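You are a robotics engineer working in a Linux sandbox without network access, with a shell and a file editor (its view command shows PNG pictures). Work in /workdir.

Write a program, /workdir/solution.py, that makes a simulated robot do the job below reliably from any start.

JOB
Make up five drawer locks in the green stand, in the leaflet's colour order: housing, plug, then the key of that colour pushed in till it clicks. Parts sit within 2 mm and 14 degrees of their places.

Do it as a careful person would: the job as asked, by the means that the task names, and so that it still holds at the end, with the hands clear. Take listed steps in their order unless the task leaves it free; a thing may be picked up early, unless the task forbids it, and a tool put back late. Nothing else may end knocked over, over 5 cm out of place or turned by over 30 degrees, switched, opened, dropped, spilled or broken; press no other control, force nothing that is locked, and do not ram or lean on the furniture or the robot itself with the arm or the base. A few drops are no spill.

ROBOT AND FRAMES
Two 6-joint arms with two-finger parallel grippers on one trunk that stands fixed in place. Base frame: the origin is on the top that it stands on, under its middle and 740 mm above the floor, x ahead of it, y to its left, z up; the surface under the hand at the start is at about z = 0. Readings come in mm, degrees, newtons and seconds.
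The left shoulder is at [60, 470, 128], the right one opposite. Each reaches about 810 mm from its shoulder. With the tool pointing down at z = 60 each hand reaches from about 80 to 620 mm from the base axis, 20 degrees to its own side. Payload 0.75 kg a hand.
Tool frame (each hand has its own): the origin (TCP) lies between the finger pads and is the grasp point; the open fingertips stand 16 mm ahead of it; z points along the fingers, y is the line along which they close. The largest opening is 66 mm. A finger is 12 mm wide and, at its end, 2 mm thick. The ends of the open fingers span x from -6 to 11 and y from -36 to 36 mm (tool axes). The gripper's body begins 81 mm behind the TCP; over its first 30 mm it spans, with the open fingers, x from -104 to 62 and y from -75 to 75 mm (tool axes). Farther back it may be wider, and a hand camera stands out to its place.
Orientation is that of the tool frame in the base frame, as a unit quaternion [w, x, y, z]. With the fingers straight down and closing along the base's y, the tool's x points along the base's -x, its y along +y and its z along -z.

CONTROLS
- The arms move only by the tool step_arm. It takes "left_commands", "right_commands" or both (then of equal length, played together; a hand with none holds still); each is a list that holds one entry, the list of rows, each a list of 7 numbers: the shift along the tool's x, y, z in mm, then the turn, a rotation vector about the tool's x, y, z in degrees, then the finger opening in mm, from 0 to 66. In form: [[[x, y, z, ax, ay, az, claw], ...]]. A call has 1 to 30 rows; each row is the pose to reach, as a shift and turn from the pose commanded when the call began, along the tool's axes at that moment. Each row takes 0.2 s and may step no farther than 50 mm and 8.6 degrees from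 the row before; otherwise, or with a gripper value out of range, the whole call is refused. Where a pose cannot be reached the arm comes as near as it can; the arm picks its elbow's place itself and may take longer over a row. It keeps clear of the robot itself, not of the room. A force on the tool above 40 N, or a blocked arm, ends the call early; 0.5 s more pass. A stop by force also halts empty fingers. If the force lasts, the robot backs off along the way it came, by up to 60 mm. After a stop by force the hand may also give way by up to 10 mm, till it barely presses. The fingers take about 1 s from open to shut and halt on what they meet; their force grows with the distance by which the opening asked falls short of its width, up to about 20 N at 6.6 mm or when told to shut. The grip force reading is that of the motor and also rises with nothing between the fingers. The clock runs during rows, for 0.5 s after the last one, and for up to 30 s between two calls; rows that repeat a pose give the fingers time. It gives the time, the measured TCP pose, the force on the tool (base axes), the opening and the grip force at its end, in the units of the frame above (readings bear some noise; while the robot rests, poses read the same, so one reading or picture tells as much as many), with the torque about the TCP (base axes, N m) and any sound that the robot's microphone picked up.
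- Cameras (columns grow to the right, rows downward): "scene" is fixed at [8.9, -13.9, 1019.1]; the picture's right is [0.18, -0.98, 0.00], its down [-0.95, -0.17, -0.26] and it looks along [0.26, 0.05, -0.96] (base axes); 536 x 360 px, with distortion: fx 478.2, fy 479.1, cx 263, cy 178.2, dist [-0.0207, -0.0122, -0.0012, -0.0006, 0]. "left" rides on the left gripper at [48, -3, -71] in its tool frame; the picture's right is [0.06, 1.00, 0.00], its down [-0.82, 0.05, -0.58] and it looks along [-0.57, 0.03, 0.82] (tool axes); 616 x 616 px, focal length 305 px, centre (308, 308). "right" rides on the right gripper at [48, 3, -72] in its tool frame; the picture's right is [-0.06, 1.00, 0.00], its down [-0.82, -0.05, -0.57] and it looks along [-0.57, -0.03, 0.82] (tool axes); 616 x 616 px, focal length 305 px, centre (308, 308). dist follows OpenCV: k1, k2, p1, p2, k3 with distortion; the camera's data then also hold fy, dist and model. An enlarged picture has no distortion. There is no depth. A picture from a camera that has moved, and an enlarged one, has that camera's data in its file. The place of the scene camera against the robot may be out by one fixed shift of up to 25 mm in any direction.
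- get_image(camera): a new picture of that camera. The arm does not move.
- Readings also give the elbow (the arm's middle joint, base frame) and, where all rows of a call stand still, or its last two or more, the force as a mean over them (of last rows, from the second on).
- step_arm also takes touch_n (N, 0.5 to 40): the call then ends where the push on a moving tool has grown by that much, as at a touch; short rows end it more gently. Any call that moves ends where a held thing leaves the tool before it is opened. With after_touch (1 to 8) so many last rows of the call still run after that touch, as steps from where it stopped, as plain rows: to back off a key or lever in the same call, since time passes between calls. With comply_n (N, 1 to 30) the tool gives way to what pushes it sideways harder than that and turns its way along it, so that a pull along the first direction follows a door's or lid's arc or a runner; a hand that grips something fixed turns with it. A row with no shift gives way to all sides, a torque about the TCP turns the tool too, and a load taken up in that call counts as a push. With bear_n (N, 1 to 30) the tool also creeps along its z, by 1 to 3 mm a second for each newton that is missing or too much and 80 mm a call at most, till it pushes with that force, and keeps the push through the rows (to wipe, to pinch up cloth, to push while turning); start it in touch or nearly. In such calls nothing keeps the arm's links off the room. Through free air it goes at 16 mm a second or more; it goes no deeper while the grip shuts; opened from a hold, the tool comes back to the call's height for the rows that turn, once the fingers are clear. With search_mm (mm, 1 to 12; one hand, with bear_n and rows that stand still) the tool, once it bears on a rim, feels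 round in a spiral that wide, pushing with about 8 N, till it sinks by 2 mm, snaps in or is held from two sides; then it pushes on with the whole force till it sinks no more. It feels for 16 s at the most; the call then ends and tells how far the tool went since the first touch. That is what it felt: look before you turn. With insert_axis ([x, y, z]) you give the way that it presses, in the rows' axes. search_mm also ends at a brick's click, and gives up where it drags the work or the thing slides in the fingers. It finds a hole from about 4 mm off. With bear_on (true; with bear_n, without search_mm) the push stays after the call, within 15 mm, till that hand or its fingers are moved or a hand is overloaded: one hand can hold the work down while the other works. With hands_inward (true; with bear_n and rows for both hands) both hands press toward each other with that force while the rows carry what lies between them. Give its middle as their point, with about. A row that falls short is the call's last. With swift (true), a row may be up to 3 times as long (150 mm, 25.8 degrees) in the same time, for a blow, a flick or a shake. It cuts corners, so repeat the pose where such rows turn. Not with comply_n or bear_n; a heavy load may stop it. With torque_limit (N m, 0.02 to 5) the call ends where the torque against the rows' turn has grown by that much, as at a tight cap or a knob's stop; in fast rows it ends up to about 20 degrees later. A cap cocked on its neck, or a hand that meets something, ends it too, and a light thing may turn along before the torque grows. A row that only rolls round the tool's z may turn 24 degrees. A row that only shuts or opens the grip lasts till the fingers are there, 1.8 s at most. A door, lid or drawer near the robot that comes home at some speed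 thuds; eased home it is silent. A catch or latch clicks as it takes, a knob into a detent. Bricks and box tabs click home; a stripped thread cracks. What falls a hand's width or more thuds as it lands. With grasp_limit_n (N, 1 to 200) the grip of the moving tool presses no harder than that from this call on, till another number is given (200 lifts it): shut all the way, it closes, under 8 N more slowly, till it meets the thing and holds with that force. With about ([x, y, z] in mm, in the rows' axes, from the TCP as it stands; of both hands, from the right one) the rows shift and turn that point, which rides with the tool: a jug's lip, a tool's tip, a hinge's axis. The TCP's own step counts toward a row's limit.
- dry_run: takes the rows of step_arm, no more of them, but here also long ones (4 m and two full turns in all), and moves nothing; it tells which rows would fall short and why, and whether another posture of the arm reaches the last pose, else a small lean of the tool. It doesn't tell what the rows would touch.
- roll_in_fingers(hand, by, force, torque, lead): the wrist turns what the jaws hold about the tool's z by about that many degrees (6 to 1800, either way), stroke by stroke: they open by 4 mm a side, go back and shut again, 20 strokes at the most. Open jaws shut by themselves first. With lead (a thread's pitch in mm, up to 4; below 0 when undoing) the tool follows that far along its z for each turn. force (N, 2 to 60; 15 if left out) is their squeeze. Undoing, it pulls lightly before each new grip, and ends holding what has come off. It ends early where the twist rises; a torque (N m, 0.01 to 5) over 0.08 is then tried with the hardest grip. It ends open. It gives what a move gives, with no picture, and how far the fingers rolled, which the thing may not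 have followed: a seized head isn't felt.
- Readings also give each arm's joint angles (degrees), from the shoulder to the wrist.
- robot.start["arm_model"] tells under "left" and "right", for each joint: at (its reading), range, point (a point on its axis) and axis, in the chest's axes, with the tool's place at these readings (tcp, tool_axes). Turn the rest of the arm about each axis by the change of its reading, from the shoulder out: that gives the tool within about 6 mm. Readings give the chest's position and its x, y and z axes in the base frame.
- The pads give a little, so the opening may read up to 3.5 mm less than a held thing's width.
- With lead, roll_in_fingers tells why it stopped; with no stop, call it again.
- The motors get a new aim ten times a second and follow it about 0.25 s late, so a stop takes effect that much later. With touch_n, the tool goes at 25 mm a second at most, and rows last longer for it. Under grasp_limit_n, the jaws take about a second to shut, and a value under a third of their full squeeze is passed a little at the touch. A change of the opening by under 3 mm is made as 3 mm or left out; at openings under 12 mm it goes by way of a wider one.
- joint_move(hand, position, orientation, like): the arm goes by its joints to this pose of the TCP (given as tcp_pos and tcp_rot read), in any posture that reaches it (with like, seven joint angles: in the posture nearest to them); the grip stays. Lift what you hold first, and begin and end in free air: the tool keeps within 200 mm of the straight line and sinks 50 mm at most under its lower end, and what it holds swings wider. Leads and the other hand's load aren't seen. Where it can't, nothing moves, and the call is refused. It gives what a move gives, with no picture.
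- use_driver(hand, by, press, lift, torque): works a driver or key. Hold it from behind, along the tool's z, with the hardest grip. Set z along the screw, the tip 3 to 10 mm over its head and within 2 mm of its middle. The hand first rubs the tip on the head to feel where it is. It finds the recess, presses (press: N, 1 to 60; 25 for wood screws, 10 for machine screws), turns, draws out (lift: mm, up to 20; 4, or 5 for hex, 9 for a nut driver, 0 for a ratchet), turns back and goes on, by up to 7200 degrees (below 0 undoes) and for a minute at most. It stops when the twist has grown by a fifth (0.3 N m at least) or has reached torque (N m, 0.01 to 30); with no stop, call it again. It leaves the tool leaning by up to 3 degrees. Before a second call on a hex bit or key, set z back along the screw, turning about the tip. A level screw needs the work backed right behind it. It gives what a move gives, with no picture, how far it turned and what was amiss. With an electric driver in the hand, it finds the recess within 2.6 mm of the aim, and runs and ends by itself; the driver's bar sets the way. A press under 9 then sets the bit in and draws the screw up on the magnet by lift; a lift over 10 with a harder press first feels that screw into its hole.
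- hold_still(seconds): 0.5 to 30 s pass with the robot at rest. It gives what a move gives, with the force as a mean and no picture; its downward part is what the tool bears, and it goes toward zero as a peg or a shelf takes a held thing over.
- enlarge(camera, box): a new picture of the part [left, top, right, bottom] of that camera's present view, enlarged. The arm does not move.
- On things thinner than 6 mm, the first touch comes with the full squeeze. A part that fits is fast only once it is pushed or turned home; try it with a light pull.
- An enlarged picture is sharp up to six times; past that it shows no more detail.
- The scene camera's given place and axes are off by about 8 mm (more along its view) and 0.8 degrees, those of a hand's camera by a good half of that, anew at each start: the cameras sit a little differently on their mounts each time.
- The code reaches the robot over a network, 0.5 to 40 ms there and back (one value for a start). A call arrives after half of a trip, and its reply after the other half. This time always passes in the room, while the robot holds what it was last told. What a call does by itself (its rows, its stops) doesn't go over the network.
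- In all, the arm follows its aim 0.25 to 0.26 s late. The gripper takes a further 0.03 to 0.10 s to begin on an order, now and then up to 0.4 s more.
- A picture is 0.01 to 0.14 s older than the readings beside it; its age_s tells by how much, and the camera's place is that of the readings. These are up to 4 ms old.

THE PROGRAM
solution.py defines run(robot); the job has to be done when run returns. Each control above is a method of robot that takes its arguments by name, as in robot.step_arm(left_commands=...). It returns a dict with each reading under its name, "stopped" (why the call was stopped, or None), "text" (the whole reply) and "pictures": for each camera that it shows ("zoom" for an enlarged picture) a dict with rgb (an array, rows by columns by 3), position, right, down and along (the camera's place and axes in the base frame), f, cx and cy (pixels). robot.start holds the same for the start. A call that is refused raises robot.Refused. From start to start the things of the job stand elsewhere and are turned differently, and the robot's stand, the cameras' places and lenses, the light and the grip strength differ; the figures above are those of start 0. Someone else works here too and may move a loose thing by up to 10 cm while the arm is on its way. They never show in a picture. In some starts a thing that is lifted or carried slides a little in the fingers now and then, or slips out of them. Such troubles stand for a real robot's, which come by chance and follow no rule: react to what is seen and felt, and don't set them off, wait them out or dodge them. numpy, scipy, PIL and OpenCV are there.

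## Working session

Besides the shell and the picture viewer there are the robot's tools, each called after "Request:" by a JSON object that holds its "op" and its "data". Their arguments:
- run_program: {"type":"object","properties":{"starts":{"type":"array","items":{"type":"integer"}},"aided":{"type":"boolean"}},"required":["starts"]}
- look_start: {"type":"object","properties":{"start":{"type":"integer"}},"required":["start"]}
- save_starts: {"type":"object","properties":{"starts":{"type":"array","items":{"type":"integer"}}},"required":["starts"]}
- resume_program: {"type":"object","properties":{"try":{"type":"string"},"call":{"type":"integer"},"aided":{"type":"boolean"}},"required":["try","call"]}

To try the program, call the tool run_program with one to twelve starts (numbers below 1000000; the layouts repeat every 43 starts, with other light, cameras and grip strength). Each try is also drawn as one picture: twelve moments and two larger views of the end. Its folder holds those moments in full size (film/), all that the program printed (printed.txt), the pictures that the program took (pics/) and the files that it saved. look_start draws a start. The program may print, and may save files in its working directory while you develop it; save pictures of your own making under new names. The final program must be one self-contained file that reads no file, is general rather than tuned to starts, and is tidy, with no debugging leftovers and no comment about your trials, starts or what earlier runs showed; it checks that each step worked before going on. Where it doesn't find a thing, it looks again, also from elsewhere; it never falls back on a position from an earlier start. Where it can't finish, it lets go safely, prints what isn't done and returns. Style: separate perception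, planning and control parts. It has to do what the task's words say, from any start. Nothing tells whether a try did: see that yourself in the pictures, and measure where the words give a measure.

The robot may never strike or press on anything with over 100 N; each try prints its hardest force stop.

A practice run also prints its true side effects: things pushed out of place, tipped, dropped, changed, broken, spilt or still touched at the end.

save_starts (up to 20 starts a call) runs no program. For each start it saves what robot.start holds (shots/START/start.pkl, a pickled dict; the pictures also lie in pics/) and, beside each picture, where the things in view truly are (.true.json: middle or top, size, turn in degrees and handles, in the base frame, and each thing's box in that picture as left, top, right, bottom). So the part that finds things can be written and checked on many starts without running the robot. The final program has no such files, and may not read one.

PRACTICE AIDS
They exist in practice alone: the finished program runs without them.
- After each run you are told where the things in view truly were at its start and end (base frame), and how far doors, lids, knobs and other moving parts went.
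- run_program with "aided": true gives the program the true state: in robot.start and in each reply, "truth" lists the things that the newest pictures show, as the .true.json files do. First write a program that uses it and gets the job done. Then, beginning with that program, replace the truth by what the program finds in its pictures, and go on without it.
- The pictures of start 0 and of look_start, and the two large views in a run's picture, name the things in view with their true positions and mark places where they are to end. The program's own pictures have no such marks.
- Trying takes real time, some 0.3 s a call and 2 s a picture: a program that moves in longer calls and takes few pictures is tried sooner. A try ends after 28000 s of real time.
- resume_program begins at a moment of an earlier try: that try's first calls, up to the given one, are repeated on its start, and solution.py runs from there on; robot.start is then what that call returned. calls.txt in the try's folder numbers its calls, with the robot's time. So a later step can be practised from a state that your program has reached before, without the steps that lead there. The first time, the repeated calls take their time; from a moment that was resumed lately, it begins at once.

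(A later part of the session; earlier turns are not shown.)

```bash
cd /workdir; cat dev/src/70_job.py
```

```text
# ---------------------------------------------------------------- control: handling the parts

# Shifts in mm, along the stand and across it, by which each new try at a hole differs from the measured place.
PECKS = [(0, 0), (0, 0), (0.45, 0), (-0.45, 0), (0, 0.6), (0, -0.6), (0.8, 0), (-0.8, 0), (0.4, 0.9), (-0.4, -0.9)]


class Carry:
    """One trip of one part: to its seat if the grasp allows that, else to a place where it can be taken better."""

    def __init__(self, scout, part, lock, shunned):
        self.scout, self.world, self.failures = scout, scout.world, len(shunned)
        self.part, self.kind, self.lock, self.shunned = part, part.kind, lock, shunned
        self.arm = self.plan = self.held = None
        self.entered, self.whereabouts = False, part.middle

    def run(self):
        try:
            tool, pull = self.hover()
            if pull is not None:
                self.drag(tool, pull)
            elif tool is not None:
                self.take(tool)
                self.deliver()
        except SETBACKS:
            self.abandon()
            raise

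    def decide(self, looks):
        """Arm and tool pose for a grasp; where none fits, or only an awkward one that has failed before, for a drag with its pull."""
        self.plan = Plan(self.world, self.scout.arms, self.part, self.lock)
        wishes = self.arm, 12.0 * looks, self.shunned
        cost, arm, tool = self.plan.pick(*wishes)
        note(pick=tool, cost=cost, side=arm.side, part=self.part.pose, kind=self.kind.name)  #DBG
        if not self.part.lock and (np.isinf(cost) or cost > 300 and self.failures > 1):
            drag_cost, *drag = self.plan.drag(*wishes)
            note(drag=drag[1], cost=drag_cost, side=drag[0].side, pull=drag[2])  #DBG
            if np.isfinite(drag_cost):
                return drag
        return (arm, tool, None) if np.isfinite(cost) else (None, None, None)

    def hover(self):
        """Brings a hand over the part and settles on a tool pose and a pull, in the light of what it sees from there."""
        for looks in range(6):
            arm, tool, pull = self.decide(looks)
            if arm is None:
                if looks:
                    break
                self.arm = self.scout.view_from(self.part.middle, 150)
                if self.arm is None:
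                    break
            elif arm is self.arm and np.abs(tool.shifted(HOVER * EZ).minus(arm.pose)).max() < 22:
                if arm.reaches(tool.shifted(-2 * EZ)):
                    return tool, pull
                note(barred=tool)  #DBG
                arm.widen_berth()
                self.shunned.append(tool.R)
                continue
            else:
                self.arm = arm
                self.scout.use(arm)
                arm.swing(arm.chain.reach(tool.shifted(HOVER * EZ)), self.world.solids(), claw=self.kind.opening)
            try:
                self.part = self.scout.inspect(self.arm, self.part)
            except Mishap:
                self.shunned.append(self.arm.pose.R)
                raise
            if self.part is None:
                return None, None
        raise Mishap(f"no grasp fits a {self.kind.name}")

    def drag(self, tool, pull):
        arm = self.arm
        self.shunned.append(tool.R)
        arm.go(Pose(arm.pose.p, tool.R), tool.shifted(22 * EZ), claw=0)
        arm.creep(tool.shifted(-12 * EZ), 3.0, 4.0, FINGERTIP)
        note(pressed=arm.pose.minus(tool), force=arm.force)  #DBG
        if arm.pose.p[2] > tool.p[2] + 6:
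            raise Mishap(f"the way down to a {self.kind.name} is blocked")
        start = arm.pose
        for share in np.linspace(0.25, 1, 4):
            arm.go(start.shifted(share * pull + (arm.pose.p[2] - start.p[2] - 1.5 * (arm.force[2] < 7)) * EZ), step=4, pressing=True)
            note(dragged=arm.pose.minus(start), force=arm.force)  #DBG
            if np.linalg.norm(arm.force) > HARDEST_PUSH:
                break
        self.part.pose = self.part.pose.shifted((arm.pose.p - start.p) * [1, 1, 0])
        self.shunned.clear()
        self.lift_clear()

    def take(self, tool):
        arm, part, kind = self.arm, self.part, self.kind
        aside = self.plan.stand_off(arm, tool)
        arm.go(Pose(arm.pose.p, tool.R), tool.shifted(aside + 30 * EZ), claw=kind.opening)
        if not arm.creep(tool.shifted(aside + 14 * EZ), 8, 6, FINGERTIP):
            raise Mishap(f"the way down to a {kind.name} is blocked")
        pads = part.pose.inv()(tool(PADS))
        fit = locate(arm.look(part.middle, 70), kind, part.pose, (1.2, 1.5, 2, 4), seated=bool(part.lock) or kind is KEY and part.standing)
        note(second=fit.pose, shift=fit.pose(pads) - part.pose(pads), score=fit.score, count=fit.count)  #DBG
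        if fit.score < 0.3:
            raise Mishap(f"a {kind.name} is no longer where it was seen")
        tool = tool.shifted(np.clip(fit.pose(pads) - part.pose(pads), [-5, -5, -2.5], [5, 5, 2.5]))
        self.shunned.append(tool.R)
        arm.settle(tool.shifted(aside), 1.5)
        arm.creep(tool.shifted(aside + 0.3 * EZ), 4, 5, FINGERTIP)
        if arm.pose.p[2] > tool.p[2] + 4:
            raise Mishap(f"the way down to a {kind.name} is blocked")
        arm.relax()
        arm.settle(tool, 0.9)
        self.held = arm.pose.inv() * fit.pose
        note(grasp=arm.pose.minus(tool))  #DBG
        arm.grip(0)
        self.held = self.held.shifted(-self.held(pads)[1] * EY)
        if not kind.width - 9 < arm.width < kind.width + 4:
            raise Mishap(f"the fingers missed a {kind.name}")
        self.world.parts.remove(part)
        self.entered = kind is KEY and bool(part.lock) and (self.world.stand.inv() * fit.pose).p[2] < kind.seat + kind.entry - kind.lead
        if not self.entered:
            arm.go(arm.pose.shifted(aside * (kind is not KEY) + 6 * EZ), arm.pose.shifted(aside * (kind is not KEY) + 25 * EZ), step=8)
            arm.rise(22)

    def look_at_held(self, centre=None, size=80):
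        """Measures the part's pose in the fingers anew; gives the picture, with the part blanked out."""
        arm = self.arm
        view = arm.look((arm.pose * self.held)(self.kind.middle) if centre is None else centre, size)
        held = find_held(view, arm.pose, self.kind, self.held)
        if held is None:
            raise Mishap(f"the {self.kind.name} in the hand isn't clear to see")
        self.held = held
        view.hide((arm.pose * held)(self.kind.hull(1.5)))
        return view

    def bring(self, goal, height):
        """Carries the part to a height over a pose."""
        load = np.array([(*self.held(z * EZ), radius) for radius, top, bottom in self.kind.drums for z in np.linspace(top, bottom, 3)])
        self.arm.swing(self.arm.chain.reach((goal * self.held.inv()).shifted(height * EZ)), self.plan.solids, load)

    def deliver(self):
        if self.entered:
            return self.drive_home(self.world.stand * self.lock.seat(self.kind))
        with suppress(Mishap):
            self.look_at_held()
        for _ in range(3):
            cost, goal, is_seat, planned = self.plan.place(self.arm, self.held)
            note(place=goal, cost=cost, is_seat=is_seat)  #DBG
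            if not np.isfinite(cost):
                break
            before = self.held
            goal = goal * planned.inv() * before
            self.bring(goal, self.kind.entry + 22 if is_seat else 30)
            seat = self.measure(goal) if is_seat else self.look_at_held()
            if np.abs(self.held.minus(before)).max() < 6:
                return self.insert(seat) if is_seat else self.set_down(goal)
        raise Mishap(f"the {self.kind.name} sits badly in the fingers")

    def set_down(self, goal):
        arm, tool = self.arm, goal * self.held.inv()
        arm.go(tool.shifted(18 * EZ), tool.shifted(7 * EZ), step=8)
        arm.creep(tool.shifted(-4 * EZ), 2.0, 2.5)
        note(down=arm.pose.minus(tool))  #DBG
        if arm.pose.p[2] > tool.p[2] + 5:
            raise Mishap(f"something is in the way of the {self.kind.name}")
        self.part.pose, self.part.lock = (arm.pose * self.held).shifted((tool.p[2] - arm.pose.p[2]) * EZ), None
        self.world.parts.append(self.part)
        self.shunned.clear()
        self.let_go()

    def let_go(self):
        if self.arm.holding:
            self.arm.relax()
            self.arm.grip(max(self.kind.opening, self.arm.width + OPENING_MARGIN))
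        self.lift_clear()

    def lift_clear(self):
        self.arm.go(self.arm.pose.shifted(14 * EZ), step=7)
        self.arm.rise(HOVER - 12)

    def measure(self, seat):
        """Measures the part and the stand in one picture; gives the seat, turned like the one given."""
        tip = (self.arm.pose * self.held)(self.kind.tip)
        view = self.look_at_held((tip + seat(-self.kind.seat * EZ)) / 2 + 5 * EZ, 135)
        measured = self.scout.see_stand(view) * self.lock.seat(self.kind)
        return measured * upright(0, 0, 0, 180 * (measured.R[:, 0] @ seat.R[:, 0] < 0))

    def depth_in(self, seat):
        """How far the part's tip is below the rim of its lock."""
        return self.kind.rim(seat) - (self.arm.pose * self.held)(self.kind.tip)[2]

    def tool_for(self, seat, depth):
        """The tool's pose with the part's tip so deep in its lock; a tilt too small to matter is left as it is."""
        goal, now = seat.shifted((self.kind.entry - depth) * EZ), self.arm.pose * self.held
        if np.abs(goal.minus(now)[3:]).max() > 1.2:
            return goal * self.held.inv()
        return self.arm.pose.shifted(goal(self.kind.tip) - now(self.kind.tip))

    def insert(self, seat):
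        """Feels for the hole with light pecks, measuring anew before each."""
        arm, kind = self.arm, self.kind
        for dither in PECKS:
            arm.go(self.tool_for(seat, min(self.depth_in(seat), -15)), step=7)
            arm.creep(self.tool_for(seat, -7), 4.0, 3.0, self.held(kind.tip))
            seat = self.measure(seat)
            tool, tip = self.tool_for(seat.shifted(self.world.stand.R @ [*dither, 0]), kind.lead + 1), self.held(kind.tip)
            arm.settle(tool, 1.5, tip)
            arm.creep(tool, 2.0, 6.0 if kind is KEY else 3.0, tip)
            note(peck=-arm.miss(tool, tip), depth=self.depth_in(seat), kind=kind.name)  #DBG
            self.entered = self.depth_in(seat) > kind.lead - 1 and (kind is not KEY or arm.creep(tool.shifted(-7 * EZ), 6.0, 12))
            if self.entered:
                return self.drive_home(seat)
            arm.go(arm.pose.shifted((self.depth_in(seat) + 17) * EZ), step=7)
        raise Mishap(f"the {kind.name} doesn't go into the {self.lock.colour} lock")

    def drive_home(self, seat):
        """Takes a part that has entered its lock the rest of the way: a key till it clicks, the others till they can drop in."""
        arm, kind = self.arm, self.kind
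        tool = arm.pose.shifted((seat.p - (arm.pose * self.held).p)[2] * EZ)
        if kind is KEY:
            arm.clicked = False
            arm.creep(tool.shifted(5 * EZ), 6.0, 12, until=lambda: arm.clicked)
            arm.creep(tool.shifted(-7 * EZ), 2.5, 24, until=lambda: arm.clicked)
            self.lock.clicked, self.lock.pushes = self.lock.clicked or arm.clicked, self.lock.pushes + 1
        else:
            arm.creep(tool.shifted((clear_of_floor(kind.opening, tool, kind.rim(seat)) + 0.3) * EZ), 4.0, 5)
        note(driven=arm.pose.minus(tool))  #DBG
        self.let_go()
        self.scout.judge(arm.look(seat.p, 135), self.lock, kind)

    def abandon(self):
        """Lets go where it does no harm, and lifts the hand clear."""
        arm = self.arm
        if arm is None:
            return
        if arm.holding and not self.entered and self.part not in self.world.parts:
            with suppress(*SETBACKS):
                self.lay_aside()
        self.whereabouts = self.part.middle if self.held is None else arm.pose.p
        if arm.pose.p[2] < 130 or arm.holding:
            self.let_go()

    def lay_aside(self):
        """Lowers what the hand holds onto a free place of the table, however it sits in the fingers."""
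        arm = self.arm
        arm.rise(25)
        spots, room = free_spots(self.plan.solids)
        part = arm.pose * self.held
        goals = part.shifted(spots - [*part(self.kind.middle)[:2], part(self.kind.hull())[:, 2].min()])
        tools = goals * self.held.inv()
        costs = arm.chain.strain(arm.chain.reach(tools.shifted(30 * EZ))) + 0.1 * np.linalg.norm(tools.p - arm.pose.p, axis=1) - room
        costs += 100 * ~np.isfinite(hold_costs(arm, self.kind.opening, tools, 0.0, self.plan.solids, 20.0))
        tool = tools[costs.argmin()]
        self.bring(goals[costs.argmin()], 30)
        arm.creep(tool.shifted(-EZ * np.clip(tool(FINGERTIP)[2] - 3, 0, 15)), 4.0, 3)


# ---------------------------------------------------------------- control: the job

TRIES, MOST_SETBACKS, MOST_SURVEYS = 10, 40, 10


class Job:
    def __init__(self, robot):
        self.scout = Scout(robot)
        self.world = self.scout.world
        self.setbacks, self.troubles = 0, []

    def work(self):
        for step in (self.scout.calibrate, self.scout.study_leaflet, self.scout.survey):
            if not any(self.attempt(step) for _ in range(3)):
                return
        for _ in range(2):
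            for stage, kind in enumerate(KINDS):
                for lock in self.world.locks:
                    if len(lock.parts) == stage:
                        self.fit(kind, lock)

    def attempt(self, step, *arguments):
        """Tells whether a step went through."""
        try:
            step(*arguments)
        except SETBACKS as setback:
            self.setbacks += 1
            print(setback)
            note(mishap=str(setback))  #DBG
            isinstance(setback, Mishap) or __import__("traceback").print_exc()  #DBG
            return False
        return True

    def choose(self, kind, lock):
        """The part for a lock: the one stuck in it, else the one of its colour, or the housing that has given least trouble."""
        def liking(part):
            troubles = sum(np.linalg.norm(part.middle - place) < 15 for place in self.troubles)
            return bool(part.lock), part.support > FIRM_SUPPORT, -troubles, part.middle[1]

        return max((part for part in self.world.parts if part.kind is kind and part.lock in (None, lock)
                    and (kind is HOUSING or part.colour == lock.colour)), key=liking, default=None)

    def fit(self, kind, lock):
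        """Gets one part home, by as many trips as that takes."""
        shunned, part = [], None
        for _ in range(TRIES):
            if kind in lock.parts or self.setbacks > MOST_SETBACKS:
                return
            part = part if part in self.world.parts else self.choose(kind, lock)
            if part is not None:
                carry = Carry(self.scout, part, lock, shunned)
                part = carry.part if self.attempt(carry.run) else self.recover(carry)
            elif self.scout.surveys < MOST_SURVEYS:
                self.attempt(self.scout.survey)

    def recover(self, carry):
        """Looks at how things stand after a trip that went wrong."""
        scout, lock = self.scout, carry.lock
        self.troubles.append(carry.part.middle)
        if scout.stand_lost:
            self.attempt(scout.find_stand_again)
        if carry.part.lock or np.linalg.norm((carry.whereabouts - scout.stand(lock.seat(carry.kind).p))[:2]) < 60:
            self.attempt(scout.check, lock, carry.kind)
        if carry.kind not in lock.parts and not any(part.lock is lock for part in self.world.parts):
            self.attempt(scout.look_round, carry.whereabouts)

    def undone(self):
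        if not self.world.locks:
            return ["all five locks"]
        return [f"the {kind.name} of the {lock.colour} lock" for lock in self.world.locks for kind in KINDS if kind not in lock.parts]

    def leave(self):
        for arm in self.scout.arms:
            self.attempt(self.scout.park, arm)
        print("Not done: " + ", ".join(self.undone()) if self.undone() else "All five locks are made up.")


def run(robot):
    job = Job(robot)
    try:
        job.work()
    finally:
        job.leave()
```

```bash
cd /workdir; cat dev/src/00_head.py dev/src/10_shapes.py dev/src/27_kinds.py
```

```text
from contextlib import suppress

import numpy as np
import cv2
from scipy.optimize import linear_sum_assignment
from scipy.spatial.transform import Rotation

# ---------------------------------------------------------------- geometry

EX, EY, EZ = np.eye(3)
DOWN = np.diag([-1.0, 1.0, -1.0])


def unit(v):
    v = np.asarray(v, float)
    return v / np.maximum(np.linalg.norm(v, axis=-1, keepdims=True), 1e-9)


def turn(vector):
    """Rotation matrices of rotation vectors in degrees."""
    vector = np.radians(np.asarray(vector, float))
    if vector.ndim == 1:
        return cv2.Rodrigues(vector)[0]
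    return Rotation.from_rotvec(vector.reshape(-1, 3)).as_matrix().reshape(*vector.shape, 3)


def about(axis, angles):
    return turn(np.multiply.outer(angles, axis))


def angle_about(axis, a, b):
    """The turn round an axis, in degrees, that takes the direction a to b."""
    return np.degrees(np.arctan2(np.cross(a, b) @ axis, (a * b).sum(-1) - (a @ axis) * (b @ axis)))


def apply(matrix, vector):
    return (matrix @ vector[..., None])[..., 0]


def flipped(matrix):
    return np.swapaxes(matrix, -1, -2)


def turn_of(matrix):
    """Rotation vector, in degrees, of a rotation matrix."""
    return Rotation.from_matrix(matrix).as_rotvec(degrees=True)


def wrap(angle, period=360.0):
    return (angle + period / 2) % period - period / 2


class Pose:
    """A rigid frame, or an array of them: origin p and axes R (as columns)."""

    def __init__(self, p=(0, 0, 0), R=np.eye(3)):
        self.p, self.R = np.array(p, float), np.array(R, float)
        if self.p.shape != self.R.shape[:-1]:
            self.p, self.R = self.p + 0 * self.R[..., 0], self.R + 0 * self.p[..., None]

    @staticmethod
    def join(poses):
        return Pose(np.vstack([pose.p.reshape(-1, 3) for pose in poses]), np.vstack([pose.R.reshape(-1, 3, 3) for pose in poses]))

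    def __getitem__(self, index):
        return Pose(self.p[index], self.R[index])

    def __len__(self):
        return len(self.p)

    def __bool__(self):
        return True

    def __mul__(self, other):
        return Pose(self.p + apply(self.R, other.p), self.R @ other.R)

    def __call__(self, points):
        points = np.asarray(points, float)
        return points @ flipped(self.R) + (self.p if points.ndim == 1 else self.p[..., None, :])

    def inv(self):
        return Pose(-apply(flipped(self.R), self.p), flipped(self.R))

    def shifted(self, shift):
        return Pose(self.p + shift, self.R)

    def nudged(self, step):
        """Shifted by step[:3] and turned about its origin by step[3:], in the outer axes."""
        return Pose(self.p + step[:3], turn(step[3:]) @ self.R)

    def minus(self, other):
        return np.r_[self.p - other.p, turn_of(self.R @ other.R.T)]

    @property
    def yaw(self):
        return np.degrees(np.arctan2(self.R[..., 1, 0], self.R[..., 0, 0]))


def upright(x, y, z, yaw=0.0):
    return Pose((x, y, z), about(EZ, yaw))


def orthonormal(matrix):
    u, _, vt = np.linalg.svd(matrix)
    return u @ vt



def slant(direction):
    """Degrees by which a direction departs from straight up."""
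    return np.degrees(np.arccos(np.clip(direction[..., 2], -1, 1)))


def level_grid(xs, ys):
    return np.stack([*np.meshgrid(xs, ys), np.zeros((len(ys), len(xs)))], -1).reshape(-1, 3)


def square_grid(span, step):
    return level_grid(*[np.arange(-span, span + step / 2, step)] * 2)


class Solid:
    """An obstacle: a box with these half sides, whose outline round its z axis is widened by a radius."""

    def __init__(self, pose, half, radius=0.0):
        self.pose, self.half, self.radius = pose, np.array(half, float), radius
        self.corners = pose((self.half + [radius, radius, 0]) * [(x, y, z) for x in (1, -1) for y in (1, -1) for z in (1, -1)])
        self.top = float(np.round(self.corners[:, 2].max()))

    def distance(self, points):
        out = np.abs((points - self.pose.p) @ self.pose.R) - self.half
        side = np.hypot(*np.maximum(out[:, :2], 0).T) + np.minimum(out[:, :2].max(1), 0) - self.radius
        return np.hypot(np.maximum(side, 0), np.maximum(out[:, 2], 0)) + np.minimum(np.maximum(side, out[:, 2]), 0)


def block(pose, low, high):
    return Solid(pose * Pose(np.add(low, high) / 2), np.subtract(high, low) / 2)

# ---------------------------------------------------------------- the things of the job, in millimetres

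COLOURS = ("red", "green", "blue", "yellow", "white")

# The stand's frame lies in the middle of its top, with x from hole 1 to hole 5.
STAND_TOP, STAND_HALF_LENGTH, STAND_HALF_WIDTH, STAND_PLATE = 44.0, 130.0, 20.0, 8.0
STAND_LEG, STAND_FOOT_END, STAND_FOOT = 12.0, 152.0, 5.0
HOLE_PITCH, HOLE_RADIUS, HOLE_FLAT = 50.0, 9.88, 8.73
HOLE_X = HOLE_PITCH * np.arange(-2, 3)
STAND_BOXES = [((-STAND_HALF_LENGTH, -STAND_HALF_WIDTH, -STAND_PLATE), (STAND_HALF_LENGTH, STAND_HALF_WIDTH, 0))] + [
    ((min(s * a, s * b), -STAND_HALF_WIDTH, -STAND_TOP), (max(s * a, s * b), STAND_HALF_WIDTH, top))
    for s in (-1, 1)
    for a, b, top in ((STAND_HALF_LENGTH - STAND_LEG, STAND_HALF_LENGTH, 0),
                      (STAND_HALF_LENGTH, STAND_FOOT_END, STAND_FOOT - STAND_TOP))]

# The shell board, the plug holder and the key holder; a board's frame lies in the middle of its top.
BOARD_HALF_LENGTH, BOARD_HALF_WIDTH, BOARD_HEIGHTS, POCKET, POCKET_PITCH = 95.0, 22.0, (12.0, 24.0, 32.0), (6.2, 7.5), 36.0
KEY_HOLDER_TOP = 59.0

# The leaflet's frame lies in the middle of its lower edge, with y up its face; the bar is the stand as drawn from above.
LEAFLET_HALF_WIDTH, LEAFLET_HEIGHT, LEAFLET_LEAN = 210.0, 300.0, Pose((0, 0, 3), turn(60 * EX))
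LEAFLET_BAR, LEAFLET_BAR_HALF, LEAFLET_SCALE = Pose((135.2, 63.9, 0)), (60.8, 7.9), 0.4

# A part's frame lies in the middle of its top, with z up its axis and y along its notches, keyway or bow.
FLANGE_RADIUS, FLANGE_THICK, FLANGE_CHAMFER = 11.38, 3.05, 0.83
HOUSING_RADIUS, HOUSING_FLAT, HOUSING_LENGTH = 9.65, 8.42, 24.0
BORE_RADIUS, NOTCH_HALF_WIDTH, NOTCH_END = 6.4, 3.62, 8.0
CAP_RADIUS, CAP_THICK, CAP_ROUNDING = 7.39, 3.55, 1.5
PLUG_RADIUS, PLUG_BODY_END, PLUG_LENGTH, TANG, SLOT_HALF_THICK = 6.11, 28.3, 33.0, (1.7, 2.5), 0.7
KEYWAY_MOUTH, KEYWAY, KEYWAY_CHAMFER = (2.28, 4.78), (1.15, 3.71), 1.4
WAFER_Z, WAFER_HALF_WIDTH, WAFER_END, WAFER_HALF_THICK = -7.43 - 3.54 * np.arange(6), 3.13, 7.46, 0.6
BOW_HALF_WIDTH, BOW_HALF_THICK, BOW_ROUNDING, BOW_CORNER = 12.0, 2.95, 1.0, 4.5
BOW_SIDE_END, BOW_NECK, BOW_END, KEY_SHOULDER, KEY_LENGTH = 17.8, 7.9, 22.6, 26.8, 56.0
RING_SLOT = (4.15, 3.0, 6.0)
BLADE_HALF_THICK = 0.9
BLADE = [(5.22, -BOW_END), (5.22, -KEY_SHOULDER), (3.53, -KEY_SHOULDER), (3.53, -34.3), (2.3, -40.9), (3.48, -44.4), (2.28, -52.1)]

# A finger's corners as x, distance outward from its pad, z in the tool frame.
FINGER_CORNERS = np.array([(8.6, 0, 16), (8.6, 1.7, 16), (-1.2, 0, 15.4), (-1.2, 1.7, 15.4), (11.3, 9.7, 0), (-6.8, 9.7, 0),
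                           (28, 4, -42), (28, 27, -42), (-25, 6, -48), (-25, 27, -48)])
FINGERTIP, PADS, WIDE = np.array([3.7, 0.0, 16.0]), np.array([3.7, 0.0, 10.5]), 66.0
FINGER_ROOT = np.array([(x, y, z) for x, z in ((29, -44), (27, -58), (-25, -48), (18, -70), (-18, -70)) for y in (5, 28)])


def finger_points(corners, width, side):
    return (corners + [0, width / 2, 0]) * [1, side, 1]



def hand_spheres(opening):
    """Spheres that fill the gripper and the wrist, as rows of centre in the tool frame and radius."""
    z = np.array([-70, -57, -45, -35, -26, -18, -11, -5, 0, 4, 8, 12, 16.0])
    back, front, inner, outer = (np.interp(z, [-70, -45, 0, 16], side) for side in
                                 ([-18, -25, -6.8, -1.2], [18, 28, 11.3, 8.6], [5, 4, 0, 0], [28, 27, 9.7, 1.7]))
    fingers = [np.c_[x, side * (y + opening / 2), z, 0.08 * (16 - z)]
               for x in (back, (back + front) / 2, front) for y in (inner, outer) for side in (1, -1)]
    rail = [(x, y, -86, 22) for x in (-14, 14) for y in np.linspace(-64, 64, 7)]
    body = [(54, 0, -79, 21), (38, 0, -98, 24), (-88, 0, -113, 33), (-58, 0, -113, 33), (0, 0, -125, 46), (0, 0, -165, 46), (0, 0, -200, 50)]
    return np.vstack([*fingers, rail, body])


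# ---------------------------------------------------------------- perception: kinds of parts and the state of the table

OPENING_MARGIN, SEAT_TOLERANCE = 9.0, 2.0


class Kind:
    """What is known of one kind of part.

    rests are its poses on a level support at the origin, by name; drums fill it, as radius, top and bottom;
    width is what the fingers hold, pads are the depths under its top at which they may hold it;
    seat is the height of its top over the stand when it is home, entry how far it then reaches into what takes it,
    and lead the depth past which it can no longer catch on the rim.
    """

    def __init__(self, name, model, drums, width, pads, rests, seat, entry, lead):
        self.name, self.model, self.drums, self.width, self.pads = name, model, drums, width, pads
        self.rests, self.seat, self.entry, self.lead = rests, seat, entry, lead
        self.length, self.opening = -drums[-1][2], width + OPENING_MARGIN
        self.middle, self.tip = -EZ * self.length / 2, -EZ * self.length

    def rim(self, seat):
        """The height of the opening that takes the part."""
        return seat.p[2] - self.length + self.entry

    def hull(self, margin=0.0):
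        if self is KEY:
            return np.array([(x * (BOW_HALF_THICK + margin), y * (r + margin), z) for x in (1, -1) for y in (1, -1)
                             for r, top, bottom in self.drums for z in (top + margin, bottom - margin)])
        return np.vstack([ring(r + margin, z, 16)[:, :3] for r, top, bottom in self.drums for z in (top + margin, bottom - margin)])

    def solids(self, pose):
        return [block(pose, (-BOW_HALF_THICK, -r, bottom), (BOW_HALF_THICK, r, top)) if self is KEY else
                Solid(pose * Pose((0, 0, (top + bottom) / 2)), (0, 0, (top - bottom) / 2), r) for r, top, bottom in self.drums]


def lying(length, height, slope, roll):
    """A part on its side, with its middle at that height and its top toward +x."""
    return Pose((0, 0, height), about(EY, 90.0 - slope) @ about(EZ, roll)) * Pose((0, 0, length / 2))


HOUSING = Kind("housing", housing_model, [(FLANGE_RADIUS, 0, -FLANGE_THICK), (HOUSING_RADIUS, -FLANGE_THICK, -HOUSING_LENGTH)],
               2 * FLANGE_RADIUS, (1.7, 12.0, 19.0),
               {"standing": [Pose((0, 0, HOUSING_LENGTH))], "inverted": [Pose(R=DOWN)],
                "lying": [lying(HOUSING_LENGTH, 10.0, 8, 0), lying(HOUSING_LENGTH, 10.5, 5, 60), lying(HOUSING_LENGTH, 10.5, 5, 120)]},
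               FLANGE_THICK, HOUSING_LENGTH - FLANGE_THICK, 4.5)
PLUG = Kind("plug", plug_model, [(CAP_RADIUS, 0, -PLUG_BODY_END), (3.8, -PLUG_BODY_END, -PLUG_LENGTH)],
            2 * CAP_RADIUS, (1.7, 14.0, 24.0),
            {"standing": [upright(0, 0, PLUG_LENGTH, yaw) for yaw in (0, 180)], "inverted": [Pose(R=DOWN)],
             "lying": [lying(PLUG_LENGTH, 6.7 + 0.7 * (roll % 180 > 0), 3 * (roll % 180 == 0), roll) for roll in (0, 90, 180, 270)]},
            HOUSING.seat + CAP_THICK, PLUG_LENGTH - CAP_THICK, 10.5)
KEY = Kind("key", key_model, [(BOW_HALF_WIDTH, 0, -BOW_END), (BLADE[2][0], -BOW_END, -KEY_LENGTH)],
           2 * BOW_HALF_WIDTH, (10.0,),
           {"standing": [Pose((0, 0, KEY_HOLDER_TOP))], "lying": [lying(KEY_LENGTH, BOW_HALF_THICK, 0, 0)]},
           PLUG.seat + KEY_SHOULDER, KEY_LENGTH - KEY_SHOULDER, 5.5)
KINDS = (HOUSING, PLUG, KEY)


class Part:
    """A part as it was seen: misfits tell how unlike each colour it looked, support how sure the find is; lock is where it sticks."""

    def __init__(self, kind, pose, misfits=None, support=1.0, lock=None):
        self.kind, self.pose, self.support, self.lock = kind, pose, support, lock
        self.misfits = misfits or {colour: 9.0 * (colour != lock.colour) for colour in COLOURS}
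        self.colour = lock.colour if lock else None

    @property
    def middle(self):
        return self.pose(self.kind.middle)

    @property
    def standing(self):
        return slant(self.pose.R[:, 2]) < 30


class Lock:
    """One of the stand's five places; parts holds the poses, in the stand's frame, of what is home there."""

    def __init__(self, index, colour):
        self.index, self.colour, self.parts = index, colour, {}
        self.clicked, self.pushes = False, 0

    def holds(self, kind, pose):
        """Whether a part that is seen at a pose is home; a key must have clicked, or have been pushed hard time and again."""
        return pose.p[2] < kind.seat + SEAT_TOLERANCE and (kind is not KEY or self.clicked or self.pushes > 2)

    def seat(self, kind):
        """Where a part of this kind belongs, in the stand's frame."""
        if kind is HOUSING:
            return Pose((HOLE_X[self.index], 0, kind.seat))
        under = self.parts[KINDS[KINDS.index(kind) - 1]]
        return upright(*under.p[:2], kind.seat, under.yaw)


class World:
    """Where the things on the table are."""

    def __init__(self, bases):
        self.stand, self.leaflet = None, None
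        self.boards, self.parts, self.locks = [], [], []
        self.robot = [Solid(Pose((0, 0, 400)), (0, 0, 400), 25), Solid(Pose((0, 0, 15)), (0, 0, 15), 58)]
        for x, y, _ in bases:
            self.robot += [Solid(Pose((x, y, 10)), (0, 0, 10), 103), Solid(Pose((x, y, 60)), (0, 0, 60), 58)]

    def furniture(self):
        if self.leaflet is None:
            solids = [block(upright(360, -70, 0, -90) * LEAFLET_LEAN, (-330, 0, -200), (330, LEAFLET_HEIGHT, 0))]
        else:
            solids = [block(self.leaflet, (-LEAFLET_HALF_WIDTH, -3, -170), (LEAFLET_HALF_WIDTH, LEAFLET_HEIGHT, 0))]
        return self.robot + solids

    def supports(self):
        """The stand and the boards, filled down to the table."""
        solids = [block(board, (-BOARD_HALF_LENGTH, -BOARD_HALF_WIDTH, -board.p[2]), (BOARD_HALF_LENGTH, BOARD_HALF_WIDTH, 0))
                  for board in self.boards]
        if self.stand is not None:
            solids += [block(self.stand, (-x, -STAND_HALF_WIDTH, -STAND_TOP), (x, STAND_HALF_WIDTH, top))
                       for x, top in ((STAND_HALF_LENGTH, 0), (STAND_FOOT_END, STAND_FOOT + 3 - STAND_TOP))]
        return solids

    def seated(self):
        return [Part(kind, self.stand * pose, lock=lock) for lock in self.locks for kind, pose in lock.parts.items()]

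    def solids(self, without=None):
        parts = [part for part in self.parts + self.seated() if part is not without]
        return self.furniture() + self.supports() + [solid for part in parts for solid in part.kind.solids(part.pose)]

    def has_room(self, point):
        """Whether a loose part may lie at a point."""
        low = np.array([[*point[:2], 10.0]])
        return -40 < point[0] < 620 and abs(point[1]) < 640 and min(solid.distance(low)[0] for solid in self.furniture()) > 4

    def floors(self, point, margin):
        """Heights of the supports within a margin of a point, seen from above; the table unless they cover it well."""
        gaps = [(solid.top, Solid(solid.pose, [*solid.half[:2], 1e3]).distance(point[None])[0]) for solid in self.supports()]
        heights = [height for height, gap in gaps if gap < margin]
        return heights if any(gap < -margin for _, gap in gaps) else heights + [0.0]
```

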